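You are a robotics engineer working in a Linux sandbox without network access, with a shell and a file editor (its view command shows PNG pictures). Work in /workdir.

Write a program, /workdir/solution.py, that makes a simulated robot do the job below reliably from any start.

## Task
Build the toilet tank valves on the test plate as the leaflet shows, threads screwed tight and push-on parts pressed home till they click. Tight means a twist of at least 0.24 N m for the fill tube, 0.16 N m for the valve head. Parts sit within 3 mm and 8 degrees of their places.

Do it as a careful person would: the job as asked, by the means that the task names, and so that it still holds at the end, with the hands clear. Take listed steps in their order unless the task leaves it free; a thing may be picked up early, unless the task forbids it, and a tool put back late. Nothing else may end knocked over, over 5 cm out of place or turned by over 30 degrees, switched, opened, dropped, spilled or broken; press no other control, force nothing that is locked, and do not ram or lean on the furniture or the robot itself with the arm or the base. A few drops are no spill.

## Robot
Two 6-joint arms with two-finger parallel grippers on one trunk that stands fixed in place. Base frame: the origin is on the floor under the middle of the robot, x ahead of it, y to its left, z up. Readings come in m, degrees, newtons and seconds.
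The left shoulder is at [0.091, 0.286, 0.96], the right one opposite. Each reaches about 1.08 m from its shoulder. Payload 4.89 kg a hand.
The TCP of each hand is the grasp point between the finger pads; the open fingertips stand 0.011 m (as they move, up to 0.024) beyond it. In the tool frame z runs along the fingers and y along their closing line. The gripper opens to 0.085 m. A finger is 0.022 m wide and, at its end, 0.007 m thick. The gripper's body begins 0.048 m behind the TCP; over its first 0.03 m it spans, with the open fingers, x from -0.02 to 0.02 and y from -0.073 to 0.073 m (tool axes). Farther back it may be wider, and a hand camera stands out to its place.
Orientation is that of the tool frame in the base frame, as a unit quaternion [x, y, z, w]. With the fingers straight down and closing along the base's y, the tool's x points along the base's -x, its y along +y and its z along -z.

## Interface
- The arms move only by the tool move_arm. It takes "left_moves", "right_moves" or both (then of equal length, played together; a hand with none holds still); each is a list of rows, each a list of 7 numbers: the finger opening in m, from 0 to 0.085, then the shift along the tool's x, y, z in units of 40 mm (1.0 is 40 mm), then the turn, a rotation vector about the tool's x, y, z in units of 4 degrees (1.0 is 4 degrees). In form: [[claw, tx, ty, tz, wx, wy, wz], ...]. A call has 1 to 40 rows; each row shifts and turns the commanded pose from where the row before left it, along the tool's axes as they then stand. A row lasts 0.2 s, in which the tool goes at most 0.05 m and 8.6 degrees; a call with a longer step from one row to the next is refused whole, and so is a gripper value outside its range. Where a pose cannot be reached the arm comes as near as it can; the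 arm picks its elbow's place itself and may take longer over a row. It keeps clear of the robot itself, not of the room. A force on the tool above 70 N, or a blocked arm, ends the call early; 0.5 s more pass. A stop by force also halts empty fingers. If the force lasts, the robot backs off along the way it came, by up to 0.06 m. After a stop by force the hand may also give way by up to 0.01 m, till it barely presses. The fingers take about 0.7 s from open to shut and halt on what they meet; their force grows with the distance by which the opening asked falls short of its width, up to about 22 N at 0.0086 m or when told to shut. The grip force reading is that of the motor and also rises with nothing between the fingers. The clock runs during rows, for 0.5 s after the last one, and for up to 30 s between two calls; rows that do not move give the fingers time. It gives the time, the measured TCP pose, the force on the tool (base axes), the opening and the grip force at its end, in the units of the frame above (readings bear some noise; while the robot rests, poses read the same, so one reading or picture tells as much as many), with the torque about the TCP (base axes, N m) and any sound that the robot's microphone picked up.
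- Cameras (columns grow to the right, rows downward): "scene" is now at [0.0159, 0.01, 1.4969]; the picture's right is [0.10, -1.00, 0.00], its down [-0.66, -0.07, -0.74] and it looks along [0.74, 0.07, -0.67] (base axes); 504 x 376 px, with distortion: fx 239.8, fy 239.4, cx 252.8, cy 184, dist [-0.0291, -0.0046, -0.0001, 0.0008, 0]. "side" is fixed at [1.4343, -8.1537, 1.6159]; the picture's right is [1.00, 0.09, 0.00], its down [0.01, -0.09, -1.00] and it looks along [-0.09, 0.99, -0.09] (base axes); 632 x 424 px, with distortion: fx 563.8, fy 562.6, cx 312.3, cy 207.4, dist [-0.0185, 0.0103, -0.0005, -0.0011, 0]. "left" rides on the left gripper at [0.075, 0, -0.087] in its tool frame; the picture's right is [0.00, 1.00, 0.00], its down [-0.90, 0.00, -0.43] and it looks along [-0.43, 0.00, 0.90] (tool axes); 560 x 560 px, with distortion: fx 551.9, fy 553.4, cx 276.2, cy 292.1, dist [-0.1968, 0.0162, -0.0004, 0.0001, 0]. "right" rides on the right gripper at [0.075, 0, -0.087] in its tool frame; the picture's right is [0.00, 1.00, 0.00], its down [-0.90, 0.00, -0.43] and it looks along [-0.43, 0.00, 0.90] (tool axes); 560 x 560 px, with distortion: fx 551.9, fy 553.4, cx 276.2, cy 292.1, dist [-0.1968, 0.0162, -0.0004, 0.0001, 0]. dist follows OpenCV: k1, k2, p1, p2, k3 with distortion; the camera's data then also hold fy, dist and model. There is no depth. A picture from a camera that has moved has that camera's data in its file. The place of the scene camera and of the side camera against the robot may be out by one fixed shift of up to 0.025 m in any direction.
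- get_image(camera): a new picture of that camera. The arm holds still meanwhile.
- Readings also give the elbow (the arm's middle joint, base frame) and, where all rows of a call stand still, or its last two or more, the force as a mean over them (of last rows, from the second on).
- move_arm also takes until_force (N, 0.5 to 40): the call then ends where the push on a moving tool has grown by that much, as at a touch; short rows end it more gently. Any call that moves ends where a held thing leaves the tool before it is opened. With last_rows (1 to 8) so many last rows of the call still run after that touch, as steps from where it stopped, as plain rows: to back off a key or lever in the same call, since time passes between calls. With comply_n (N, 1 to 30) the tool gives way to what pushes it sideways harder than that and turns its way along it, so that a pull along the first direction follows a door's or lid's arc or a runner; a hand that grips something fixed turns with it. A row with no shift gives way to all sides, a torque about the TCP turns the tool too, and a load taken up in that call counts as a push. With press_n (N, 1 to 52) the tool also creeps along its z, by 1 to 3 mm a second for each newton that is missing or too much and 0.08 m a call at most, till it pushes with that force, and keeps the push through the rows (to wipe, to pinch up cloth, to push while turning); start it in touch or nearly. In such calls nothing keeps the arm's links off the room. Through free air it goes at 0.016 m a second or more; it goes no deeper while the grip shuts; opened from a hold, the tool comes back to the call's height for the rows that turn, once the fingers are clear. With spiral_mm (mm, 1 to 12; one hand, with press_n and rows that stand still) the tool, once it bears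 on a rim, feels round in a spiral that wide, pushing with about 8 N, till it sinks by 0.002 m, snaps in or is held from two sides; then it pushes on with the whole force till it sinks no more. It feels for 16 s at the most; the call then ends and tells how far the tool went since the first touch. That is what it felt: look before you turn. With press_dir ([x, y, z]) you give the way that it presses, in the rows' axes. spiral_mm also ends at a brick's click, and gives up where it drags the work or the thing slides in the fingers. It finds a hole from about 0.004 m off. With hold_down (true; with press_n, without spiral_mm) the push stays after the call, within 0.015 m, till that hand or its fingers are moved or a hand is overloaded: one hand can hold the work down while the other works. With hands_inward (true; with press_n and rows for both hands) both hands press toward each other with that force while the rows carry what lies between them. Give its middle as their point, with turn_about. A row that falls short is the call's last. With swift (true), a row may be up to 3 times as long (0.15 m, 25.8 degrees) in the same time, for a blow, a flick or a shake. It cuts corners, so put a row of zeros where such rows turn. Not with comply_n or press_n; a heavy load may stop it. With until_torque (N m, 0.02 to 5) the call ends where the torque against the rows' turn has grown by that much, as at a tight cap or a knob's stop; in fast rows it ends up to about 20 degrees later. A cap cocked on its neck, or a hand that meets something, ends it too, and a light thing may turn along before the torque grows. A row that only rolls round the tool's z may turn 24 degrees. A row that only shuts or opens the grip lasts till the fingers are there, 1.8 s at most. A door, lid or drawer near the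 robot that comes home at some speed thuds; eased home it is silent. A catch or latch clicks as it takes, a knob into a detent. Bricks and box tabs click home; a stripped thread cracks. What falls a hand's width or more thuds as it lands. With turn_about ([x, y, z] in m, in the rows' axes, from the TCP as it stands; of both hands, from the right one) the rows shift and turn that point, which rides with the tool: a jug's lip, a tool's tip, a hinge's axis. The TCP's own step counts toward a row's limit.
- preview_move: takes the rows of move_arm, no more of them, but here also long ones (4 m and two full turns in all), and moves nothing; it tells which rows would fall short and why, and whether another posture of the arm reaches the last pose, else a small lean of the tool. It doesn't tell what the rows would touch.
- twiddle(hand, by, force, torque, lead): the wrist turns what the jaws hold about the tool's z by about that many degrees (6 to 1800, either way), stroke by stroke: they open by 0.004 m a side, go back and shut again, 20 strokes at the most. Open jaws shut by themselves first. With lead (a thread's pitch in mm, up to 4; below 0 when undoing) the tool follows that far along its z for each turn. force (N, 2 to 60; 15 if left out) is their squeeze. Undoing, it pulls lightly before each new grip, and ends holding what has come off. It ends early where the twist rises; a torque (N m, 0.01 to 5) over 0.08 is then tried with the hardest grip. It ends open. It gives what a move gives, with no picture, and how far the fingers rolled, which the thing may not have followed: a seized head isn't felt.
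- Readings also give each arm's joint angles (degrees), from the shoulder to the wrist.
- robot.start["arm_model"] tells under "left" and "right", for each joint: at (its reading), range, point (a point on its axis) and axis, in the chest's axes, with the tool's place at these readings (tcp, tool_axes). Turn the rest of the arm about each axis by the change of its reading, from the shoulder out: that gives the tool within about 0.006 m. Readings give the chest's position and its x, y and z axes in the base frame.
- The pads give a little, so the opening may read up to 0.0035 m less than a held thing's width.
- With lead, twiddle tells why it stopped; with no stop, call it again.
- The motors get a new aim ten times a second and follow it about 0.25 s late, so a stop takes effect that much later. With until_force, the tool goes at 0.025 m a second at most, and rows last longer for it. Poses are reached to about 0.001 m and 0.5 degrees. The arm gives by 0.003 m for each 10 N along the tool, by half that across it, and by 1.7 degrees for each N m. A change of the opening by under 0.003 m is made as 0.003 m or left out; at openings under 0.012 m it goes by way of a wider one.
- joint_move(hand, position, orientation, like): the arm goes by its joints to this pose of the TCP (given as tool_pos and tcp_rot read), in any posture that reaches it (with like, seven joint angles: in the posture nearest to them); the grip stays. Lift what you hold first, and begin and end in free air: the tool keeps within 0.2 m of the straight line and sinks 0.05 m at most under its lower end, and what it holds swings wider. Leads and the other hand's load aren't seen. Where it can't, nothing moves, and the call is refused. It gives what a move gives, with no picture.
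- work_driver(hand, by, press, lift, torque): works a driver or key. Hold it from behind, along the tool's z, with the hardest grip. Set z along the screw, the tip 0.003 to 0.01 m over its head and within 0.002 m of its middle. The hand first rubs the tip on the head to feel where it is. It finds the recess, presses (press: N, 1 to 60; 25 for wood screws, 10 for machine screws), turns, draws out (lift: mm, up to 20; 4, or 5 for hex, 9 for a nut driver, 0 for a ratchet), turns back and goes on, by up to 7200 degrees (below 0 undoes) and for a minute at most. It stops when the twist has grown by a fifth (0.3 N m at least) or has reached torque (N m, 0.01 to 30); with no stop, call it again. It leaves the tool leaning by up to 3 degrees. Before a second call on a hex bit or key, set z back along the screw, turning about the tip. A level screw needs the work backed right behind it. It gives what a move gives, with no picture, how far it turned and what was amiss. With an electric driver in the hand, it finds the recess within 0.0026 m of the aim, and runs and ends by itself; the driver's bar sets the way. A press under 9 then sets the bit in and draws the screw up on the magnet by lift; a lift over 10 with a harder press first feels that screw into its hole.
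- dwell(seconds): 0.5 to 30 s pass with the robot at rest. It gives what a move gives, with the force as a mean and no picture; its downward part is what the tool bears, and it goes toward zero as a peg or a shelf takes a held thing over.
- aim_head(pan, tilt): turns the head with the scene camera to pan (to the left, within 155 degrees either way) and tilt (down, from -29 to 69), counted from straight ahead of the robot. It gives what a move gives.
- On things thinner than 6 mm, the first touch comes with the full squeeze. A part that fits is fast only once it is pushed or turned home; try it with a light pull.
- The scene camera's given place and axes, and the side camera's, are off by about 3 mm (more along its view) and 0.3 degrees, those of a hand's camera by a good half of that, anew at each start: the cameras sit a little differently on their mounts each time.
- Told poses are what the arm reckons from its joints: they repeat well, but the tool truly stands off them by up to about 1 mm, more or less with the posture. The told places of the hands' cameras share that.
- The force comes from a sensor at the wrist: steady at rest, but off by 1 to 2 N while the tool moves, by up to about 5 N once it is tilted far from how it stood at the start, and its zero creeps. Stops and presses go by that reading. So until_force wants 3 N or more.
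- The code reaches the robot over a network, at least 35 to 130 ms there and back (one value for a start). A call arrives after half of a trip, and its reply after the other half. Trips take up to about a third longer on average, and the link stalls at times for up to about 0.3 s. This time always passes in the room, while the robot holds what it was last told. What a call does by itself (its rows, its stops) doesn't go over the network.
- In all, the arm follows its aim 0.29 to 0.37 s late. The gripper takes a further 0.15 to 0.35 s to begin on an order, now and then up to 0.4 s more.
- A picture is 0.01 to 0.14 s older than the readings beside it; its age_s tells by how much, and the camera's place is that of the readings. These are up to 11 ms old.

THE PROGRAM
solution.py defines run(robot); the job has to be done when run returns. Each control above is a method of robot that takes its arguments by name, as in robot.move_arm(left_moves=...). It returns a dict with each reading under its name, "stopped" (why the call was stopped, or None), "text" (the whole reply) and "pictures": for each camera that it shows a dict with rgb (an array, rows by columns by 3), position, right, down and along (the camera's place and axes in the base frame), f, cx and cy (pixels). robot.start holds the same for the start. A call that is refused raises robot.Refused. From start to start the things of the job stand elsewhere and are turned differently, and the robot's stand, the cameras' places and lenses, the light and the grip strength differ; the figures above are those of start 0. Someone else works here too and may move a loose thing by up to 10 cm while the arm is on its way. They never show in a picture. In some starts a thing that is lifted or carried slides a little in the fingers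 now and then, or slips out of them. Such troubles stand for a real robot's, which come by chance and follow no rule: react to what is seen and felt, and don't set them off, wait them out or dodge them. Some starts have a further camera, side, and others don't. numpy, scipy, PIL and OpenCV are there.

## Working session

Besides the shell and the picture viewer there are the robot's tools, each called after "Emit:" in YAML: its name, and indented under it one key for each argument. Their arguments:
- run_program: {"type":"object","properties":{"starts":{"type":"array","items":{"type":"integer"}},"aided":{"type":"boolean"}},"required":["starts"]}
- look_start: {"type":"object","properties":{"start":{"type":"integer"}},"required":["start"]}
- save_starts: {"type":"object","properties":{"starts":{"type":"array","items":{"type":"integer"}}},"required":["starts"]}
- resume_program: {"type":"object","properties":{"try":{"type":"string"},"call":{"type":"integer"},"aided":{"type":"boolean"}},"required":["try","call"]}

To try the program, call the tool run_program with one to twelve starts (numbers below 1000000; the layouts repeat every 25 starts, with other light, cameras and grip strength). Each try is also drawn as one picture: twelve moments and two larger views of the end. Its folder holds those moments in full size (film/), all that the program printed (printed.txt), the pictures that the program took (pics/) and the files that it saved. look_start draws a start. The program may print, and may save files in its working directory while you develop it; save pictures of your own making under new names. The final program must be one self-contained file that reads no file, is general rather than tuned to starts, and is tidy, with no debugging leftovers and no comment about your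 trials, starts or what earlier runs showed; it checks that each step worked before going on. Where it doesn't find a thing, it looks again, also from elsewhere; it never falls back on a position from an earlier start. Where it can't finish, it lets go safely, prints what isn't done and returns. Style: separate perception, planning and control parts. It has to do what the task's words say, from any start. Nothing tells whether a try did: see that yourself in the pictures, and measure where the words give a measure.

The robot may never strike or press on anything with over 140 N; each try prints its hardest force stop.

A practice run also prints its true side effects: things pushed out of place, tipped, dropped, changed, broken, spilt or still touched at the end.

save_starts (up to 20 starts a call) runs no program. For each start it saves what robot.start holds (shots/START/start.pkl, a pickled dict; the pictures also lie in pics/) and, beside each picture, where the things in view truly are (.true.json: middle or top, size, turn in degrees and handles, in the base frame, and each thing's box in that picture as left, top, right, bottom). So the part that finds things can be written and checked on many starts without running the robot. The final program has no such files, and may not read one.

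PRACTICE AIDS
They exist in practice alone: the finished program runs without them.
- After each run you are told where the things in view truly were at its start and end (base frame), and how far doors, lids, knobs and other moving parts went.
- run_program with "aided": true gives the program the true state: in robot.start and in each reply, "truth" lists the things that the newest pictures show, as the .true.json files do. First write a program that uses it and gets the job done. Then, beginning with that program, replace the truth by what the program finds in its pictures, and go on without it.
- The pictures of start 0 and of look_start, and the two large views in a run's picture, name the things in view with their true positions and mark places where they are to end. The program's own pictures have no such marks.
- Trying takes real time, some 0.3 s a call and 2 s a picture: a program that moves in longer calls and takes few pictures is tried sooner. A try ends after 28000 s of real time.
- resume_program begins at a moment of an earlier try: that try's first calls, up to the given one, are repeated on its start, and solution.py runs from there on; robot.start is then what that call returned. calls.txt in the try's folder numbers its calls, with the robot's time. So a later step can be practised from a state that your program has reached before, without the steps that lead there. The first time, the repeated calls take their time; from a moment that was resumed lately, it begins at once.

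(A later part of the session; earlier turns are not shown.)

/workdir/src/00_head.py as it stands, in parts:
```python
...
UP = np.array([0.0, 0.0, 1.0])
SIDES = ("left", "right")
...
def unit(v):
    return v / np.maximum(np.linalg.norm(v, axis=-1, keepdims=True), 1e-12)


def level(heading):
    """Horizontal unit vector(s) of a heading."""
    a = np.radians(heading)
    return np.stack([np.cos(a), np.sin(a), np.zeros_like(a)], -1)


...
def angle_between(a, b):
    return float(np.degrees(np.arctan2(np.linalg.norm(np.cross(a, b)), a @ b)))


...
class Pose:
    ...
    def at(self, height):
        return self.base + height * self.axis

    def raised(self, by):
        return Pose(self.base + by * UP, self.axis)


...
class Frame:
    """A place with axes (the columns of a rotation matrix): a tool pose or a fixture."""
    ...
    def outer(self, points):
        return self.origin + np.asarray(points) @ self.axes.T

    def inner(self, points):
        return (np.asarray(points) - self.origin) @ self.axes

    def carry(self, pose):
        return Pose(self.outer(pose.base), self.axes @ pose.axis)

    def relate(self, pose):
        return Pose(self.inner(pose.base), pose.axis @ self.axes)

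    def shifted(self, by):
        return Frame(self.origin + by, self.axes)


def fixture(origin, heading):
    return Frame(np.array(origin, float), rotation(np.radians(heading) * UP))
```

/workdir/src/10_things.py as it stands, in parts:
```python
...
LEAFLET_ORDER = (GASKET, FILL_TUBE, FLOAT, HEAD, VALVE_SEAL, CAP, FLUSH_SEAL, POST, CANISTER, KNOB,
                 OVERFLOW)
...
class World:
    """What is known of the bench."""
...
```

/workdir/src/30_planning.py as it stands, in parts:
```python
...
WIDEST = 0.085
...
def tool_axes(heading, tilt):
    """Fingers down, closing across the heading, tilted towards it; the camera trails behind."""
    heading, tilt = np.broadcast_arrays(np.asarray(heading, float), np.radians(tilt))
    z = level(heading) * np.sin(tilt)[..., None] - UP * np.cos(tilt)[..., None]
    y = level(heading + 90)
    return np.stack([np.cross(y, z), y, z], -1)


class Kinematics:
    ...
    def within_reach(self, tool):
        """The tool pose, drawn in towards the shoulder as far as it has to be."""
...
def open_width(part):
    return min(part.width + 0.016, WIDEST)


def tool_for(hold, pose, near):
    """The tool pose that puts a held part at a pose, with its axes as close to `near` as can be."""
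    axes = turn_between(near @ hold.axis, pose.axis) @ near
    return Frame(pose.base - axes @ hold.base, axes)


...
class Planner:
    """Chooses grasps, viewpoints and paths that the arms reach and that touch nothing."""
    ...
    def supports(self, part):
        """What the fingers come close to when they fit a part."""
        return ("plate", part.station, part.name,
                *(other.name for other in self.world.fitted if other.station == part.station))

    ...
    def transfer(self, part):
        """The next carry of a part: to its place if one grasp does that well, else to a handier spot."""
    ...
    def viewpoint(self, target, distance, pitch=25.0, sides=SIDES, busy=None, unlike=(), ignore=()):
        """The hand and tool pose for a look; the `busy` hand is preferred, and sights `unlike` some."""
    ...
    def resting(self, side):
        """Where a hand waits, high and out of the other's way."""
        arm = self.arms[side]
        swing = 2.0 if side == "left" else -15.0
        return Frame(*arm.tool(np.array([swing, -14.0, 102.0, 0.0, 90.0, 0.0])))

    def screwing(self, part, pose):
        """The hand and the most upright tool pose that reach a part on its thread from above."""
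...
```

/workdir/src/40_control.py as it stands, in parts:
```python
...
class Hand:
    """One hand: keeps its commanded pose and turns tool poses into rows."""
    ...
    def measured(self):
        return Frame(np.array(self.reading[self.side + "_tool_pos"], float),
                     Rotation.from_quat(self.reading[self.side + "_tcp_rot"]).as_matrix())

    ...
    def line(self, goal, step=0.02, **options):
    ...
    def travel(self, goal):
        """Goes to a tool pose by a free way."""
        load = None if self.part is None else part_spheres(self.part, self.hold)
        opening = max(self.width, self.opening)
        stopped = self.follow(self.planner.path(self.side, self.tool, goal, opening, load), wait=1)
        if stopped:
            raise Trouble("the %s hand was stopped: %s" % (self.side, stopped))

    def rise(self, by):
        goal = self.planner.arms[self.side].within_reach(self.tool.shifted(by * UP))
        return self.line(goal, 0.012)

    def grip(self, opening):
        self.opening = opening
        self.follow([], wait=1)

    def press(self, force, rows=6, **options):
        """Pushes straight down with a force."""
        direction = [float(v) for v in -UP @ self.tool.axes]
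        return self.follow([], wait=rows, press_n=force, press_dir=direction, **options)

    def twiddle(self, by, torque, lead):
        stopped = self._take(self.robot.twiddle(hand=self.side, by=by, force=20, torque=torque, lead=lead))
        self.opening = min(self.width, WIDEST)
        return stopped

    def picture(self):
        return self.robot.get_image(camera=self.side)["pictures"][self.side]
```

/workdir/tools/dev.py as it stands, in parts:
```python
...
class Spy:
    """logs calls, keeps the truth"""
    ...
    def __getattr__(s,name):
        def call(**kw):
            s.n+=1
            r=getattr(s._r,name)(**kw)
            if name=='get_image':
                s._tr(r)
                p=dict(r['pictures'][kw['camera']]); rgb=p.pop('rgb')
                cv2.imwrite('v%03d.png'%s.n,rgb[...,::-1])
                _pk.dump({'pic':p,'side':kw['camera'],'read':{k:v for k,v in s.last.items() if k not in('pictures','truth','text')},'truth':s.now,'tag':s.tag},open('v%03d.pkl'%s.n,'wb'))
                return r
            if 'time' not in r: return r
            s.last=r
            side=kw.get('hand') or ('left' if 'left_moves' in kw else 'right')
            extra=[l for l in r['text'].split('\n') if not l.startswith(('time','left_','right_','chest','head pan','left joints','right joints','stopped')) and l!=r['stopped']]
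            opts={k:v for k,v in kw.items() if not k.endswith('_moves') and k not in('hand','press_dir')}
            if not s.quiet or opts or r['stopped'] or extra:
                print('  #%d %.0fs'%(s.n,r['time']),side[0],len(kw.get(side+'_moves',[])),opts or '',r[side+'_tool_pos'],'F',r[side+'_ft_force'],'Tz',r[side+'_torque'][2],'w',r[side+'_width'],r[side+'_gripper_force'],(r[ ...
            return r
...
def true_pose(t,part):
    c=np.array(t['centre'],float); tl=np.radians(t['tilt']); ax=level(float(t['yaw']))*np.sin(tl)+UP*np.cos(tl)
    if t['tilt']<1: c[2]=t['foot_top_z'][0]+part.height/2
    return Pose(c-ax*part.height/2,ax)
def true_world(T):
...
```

View /workdir/tmp/m.png

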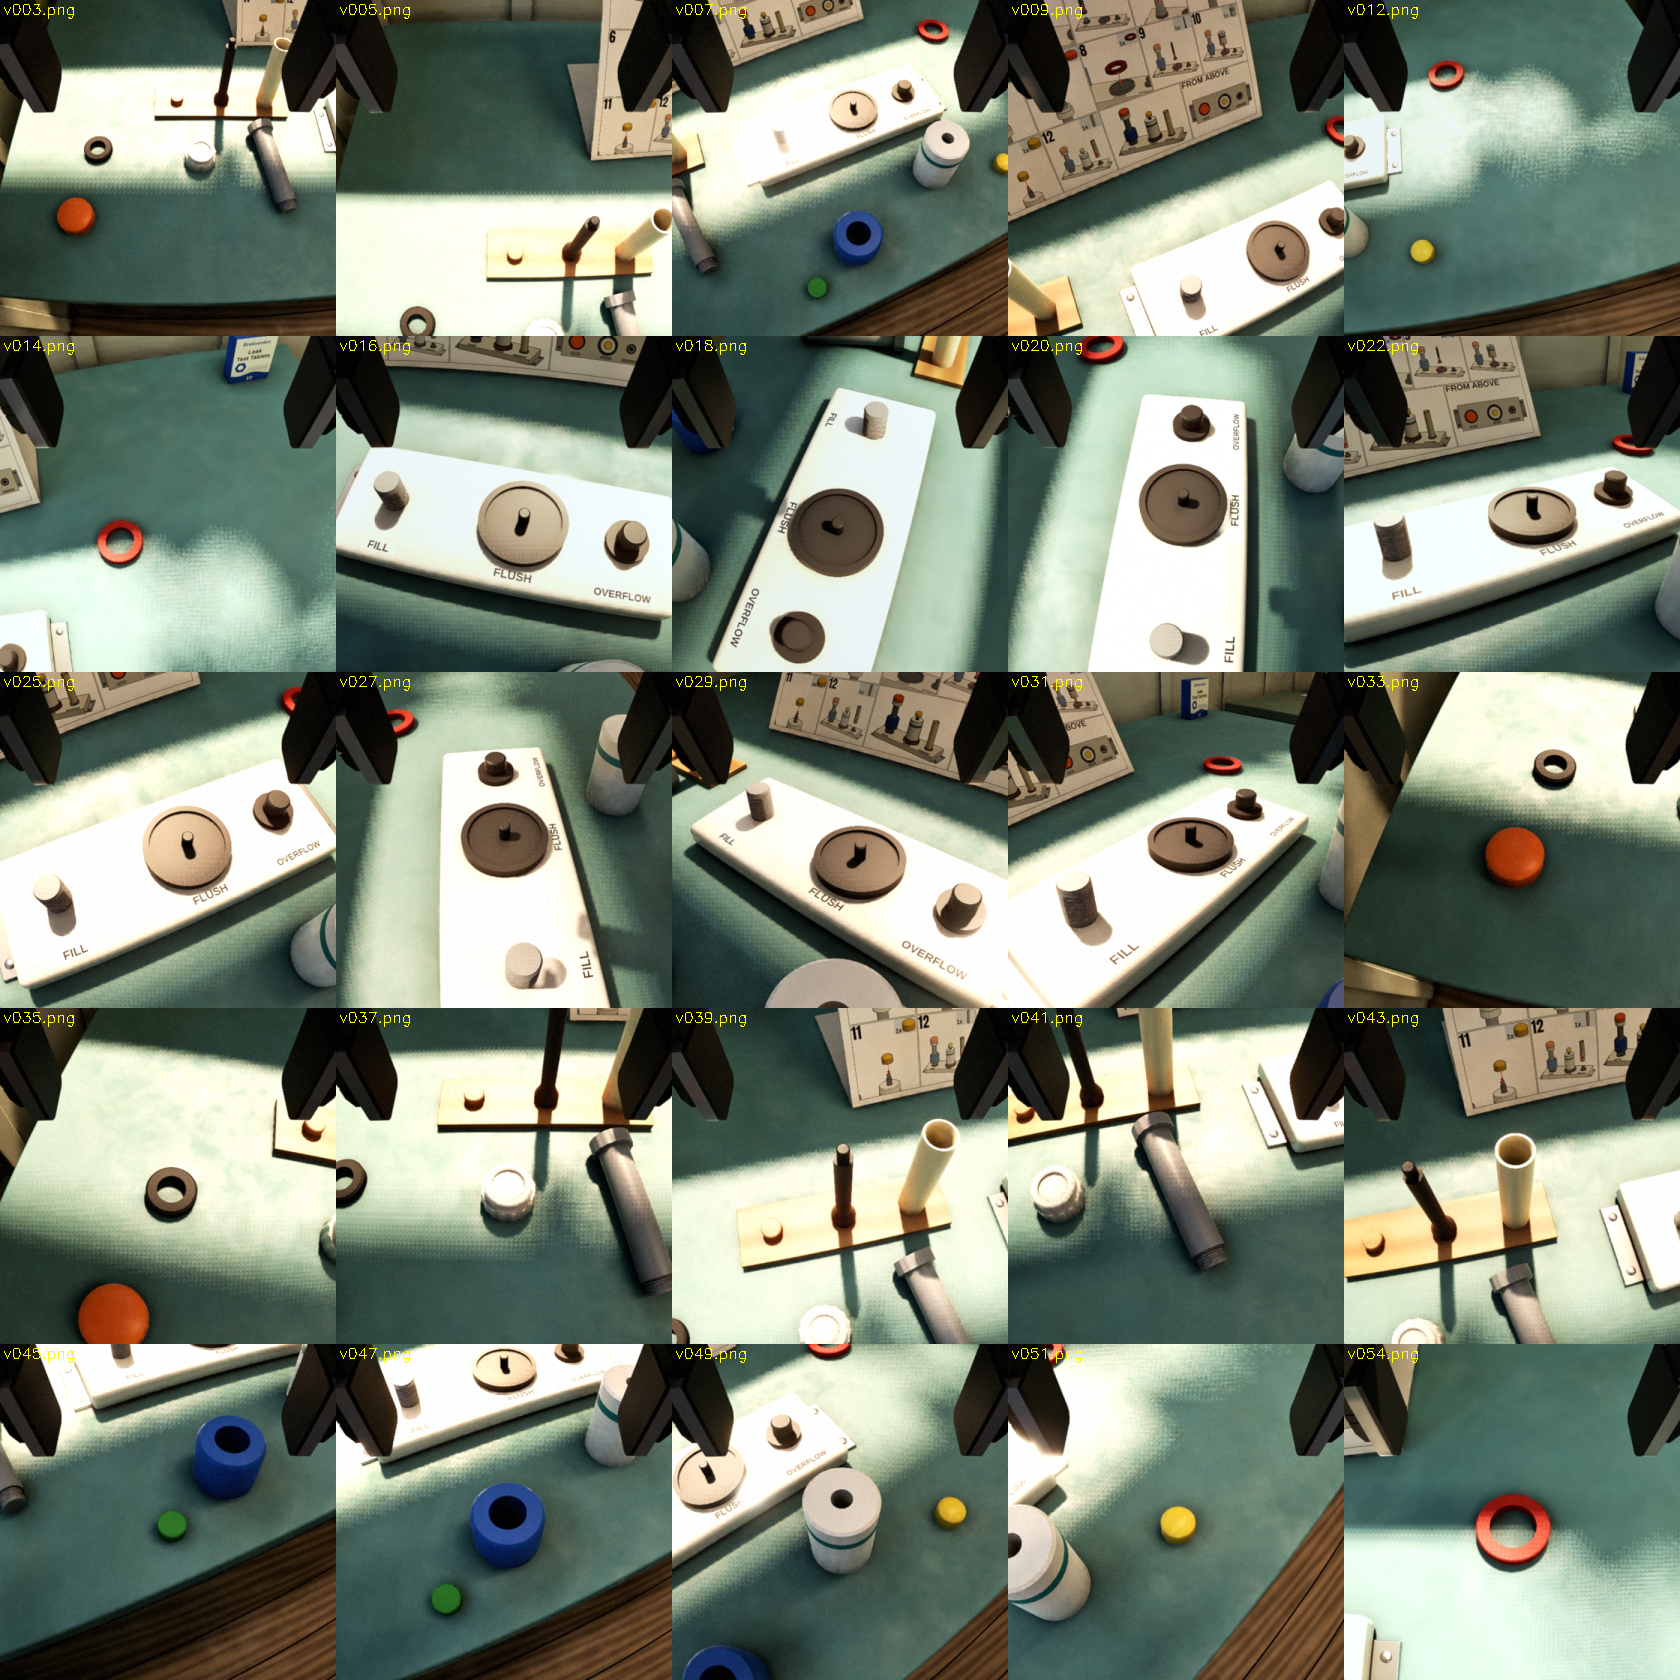

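```bash
cd /workdir; cat > tools/aided2.py <<'E'
OFFSET=0.0
def run(robot):
    robot=Spy(robot,2); P=Planner(robot.start); H={s:Hand(robot,s,P) for s in SIDES}; st={'busy':None}
    rng=np.random.default_rng(1)
    if 'guide post' not in robot.truth:
        for s in SIDES:
            t=Frame(np.array([0.6,0.3 if s=='left' else -0.1,1.15]),tool_axes(0,10)); H[s].travel(t); H[s].picture()
    p=np.array(robot.truth['guide post']['centre']); hd=robot.truth['guide post']['yaw']+90; rack=fixture([p[0],p[1],0.74],hd)
    w=P.world=World(fixture(rack.outer([-0.05,-0.32,0.026]),hd))
    def use(side):
        o=H['left' if side=='right' else 'right']
        if np.linalg.norm(o.tool.origin-P.resting(o.side).origin)>0.01: o.travel(P.resting(o.side))
        st['busy']=side; return H[side]
    def snap(h,tag):
        robot.tag=tag; pic=h.picture()
        for q in LEAFLET_ORDER:
            if q.name in robot.now and q in w.poses:
                p=true_pose(robot.now[q.name],q); d=np.linalg.norm(p.base-w.poses[q].base)
                if d>0.003: print('   MOVED',q.name,'seen at',tag,np.round(p.base-w.poses[q].base,3),'tilt',robot.now[q.name]['tilt'])
                if q not in w.fitted: w.poses[q]=p
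        return pic
    def look(tag,target,d,**kw):
        side,tool=P.viewpoint(target,d,busy=st['busy'],**kw); h=use(side)
        h.opening=WIDEST; h.travel(tool); pic=snap(h,tag); return unit(target-np.array(pic['position']))
    for y in (0.40,0.04,-0.32):
        for x in (-0.09,0.15): look('survey',w.plate.outer([x,y,-0.026]),0.46)
    w=P.world=true_world(robot.truth); w.leaflet=fixture(w.plate.outer([0.2,-0.1,-0.026]),hd)
    for side in ('right','left'):
        seen=[]
        for k in range(4): seen.append(look('plate',w.plate.origin,0.27,sides=(side,),unlike=seen,ignore=('plate','fill','flush','overflow')))
    w.leaflet=None
    def held(h,part,tag):
        snap(h,tag+' '+part.name); t=robot.now.get(part.name)
        if t is None or h.width<part.width-0.008:
            print('   LOST',tag,part.name,h.width,t); return False
        p=true_pose(t,part); rel=h.measured.relate(p); d=rel.base-h.hold.base; a=angle_between(rel.axis,h.hold.axis)
        if np.linalg.norm(d)>0.0025 or a>2: print('   SLIP',tag,part.name,'tool',np.round(d,4),'world',np.round(h.measured.axes@d,4),'angle %.1f'%a,np.round(rel.axis,3),np.round(h.hold.axis,3))
        h.hold=rel; return True
    def lost(h,part):
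        h.part=h.hold=None; c=h.tool.origin.copy(); h.rise(0.03); c[2]=0.75
        look('lost '+part.name,c,0.4); t=robot.truth[part.name]; print('   NOW',t,'plate frame',np.round(w.plate.inner(t['centre']),3)); w.poses[part]=true_pose(t,part)
    for part in LEAFLET_ORDER:
      for k in range(5):
       try:
        look('close '+part.name,w.poses[part].at(part.height/2),0.27,ignore=(part.name,))
        tr=P.transfer(part); h=use(tr.side)
        print('==',part.name,tr.side,int(tr.grasp.tilt),tr.final)
        hold=tr.grasp.hold(part); a=tool_for(hold,w.poses[part],tr.take_axes); before=w.poses[part]
        top=max(before.at(0)[2],before.at(part.height)[2])+(0 if before.upright else part.radius)
        h.opening=open_width(part); h.travel(P.arms[h.side].within_reach(a.shifted(UP*(top+0.045-a.origin[2])))); snap(h,'hover '+part.name)
        if np.linalg.norm(before.base-w.poses[part].base)>0.003: continue
        h.line(a.shifted(0.02*UP)); h.line(a,0.005,until_force=8); h.grip(part.width-0.005 if part.soft else 0.0)
        h.part,h.hold=part,hold; del w.poses[part]; h.rise(0.03)
        if not held(h,part,'lifted'): lost(h,part); continue
        b=tool_for(h.hold,tr.goal,tr.put_axes)
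        if not tr.final:
            h.travel(b.shifted(0.02*UP)); h.line(b.shifted(-0.004*UP),0.003,until_force=4); h.grip(open_width(part)); h.part=h.hold=None; w.poses[part]=tr.goal; h.rise(0.06); continue
        h.travel(b.shifted((part.entry-part.home+0.008)*UP))
        if not held(h,part,'over'): lost(h,part); continue
        off=OFFSET*level(rng.uniform(0,360))
        b=tool_for(h.hold,tr.goal,tr.put_axes).shifted(off); h.line(b.shifted((part.entry-part.home+0.006)*UP))
        h.line(b.shifted(-0.008*UP),0.004,until_force=4); hh=lambda: w.plate.inner(h.measured.carry(h.hold).base)[2]
        print('   touch %.4f'%(hh()-part.home),h.force)
        if OFFSET and hh()-part.home>0.009:
            print('   spiral',h.press(8,spiral_mm=5),'%.4f'%(hh()-part.home),np.round(h.tool.origin-b.origin+off,4))
            b=Frame(np.r_[h.tool.origin[:2],b.origin[2]],b.axes); h.line(b.shifted(-0.008*UP),0.004,until_force=4); print('   touch %.4f'%(hh()-part.home),h.force)
        if part.push:
            for f in (12,16,20,24):
                h.press(f,4); 
                if h.clicked: break
            print('   pressed',f,h.clicked,'%.4f'%(hh()-part.home))
        h.grip(open_width(part)); h.part=h.hold=None; w.poses[part]=tr.goal; w.fitted.append(part)
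        h.rise(0.05)
        if part.twist:
            w.poses[part]=tr.goal.raised(0.006); sd,tool=P.screwing(part,w.poses[part]); g=use(sd)
            g.opening=open_width(part); g.travel(tool)
            for i in range(4):
                if g.twiddle(720,part.twist,2): break
            g.rise(0.05); w.poses[part]=tr.goal
        look('fitted '+part.name,w.poses[part].at(part.height/2),0.25,pitch=45,ignore=P.supports(part))
        break
       except Trouble as e:
        print('   TROUBLE',e); h=H[st['busy']]
        if h.part is None: return
        lost(h,part)
    for h in H.values(): h.travel(P.resting(h.side))
E
sed -i "s/if not s.quiet or opts or r\['stopped'\] or extra:/if (not s.quiet or opts or r['stopped'] or extra) and (s.quiet!=2 or name=='twiddle' or extra or (r['stopped'] and 'until_force' not in kw)):/" tools/dev.py
cat src/00_head.py src/10_things.py src/30_planning.py src/40_control.py tools/dev.py tools/aided2.py > solution.py; python -c "import solution"
```

```text
(no output)
```

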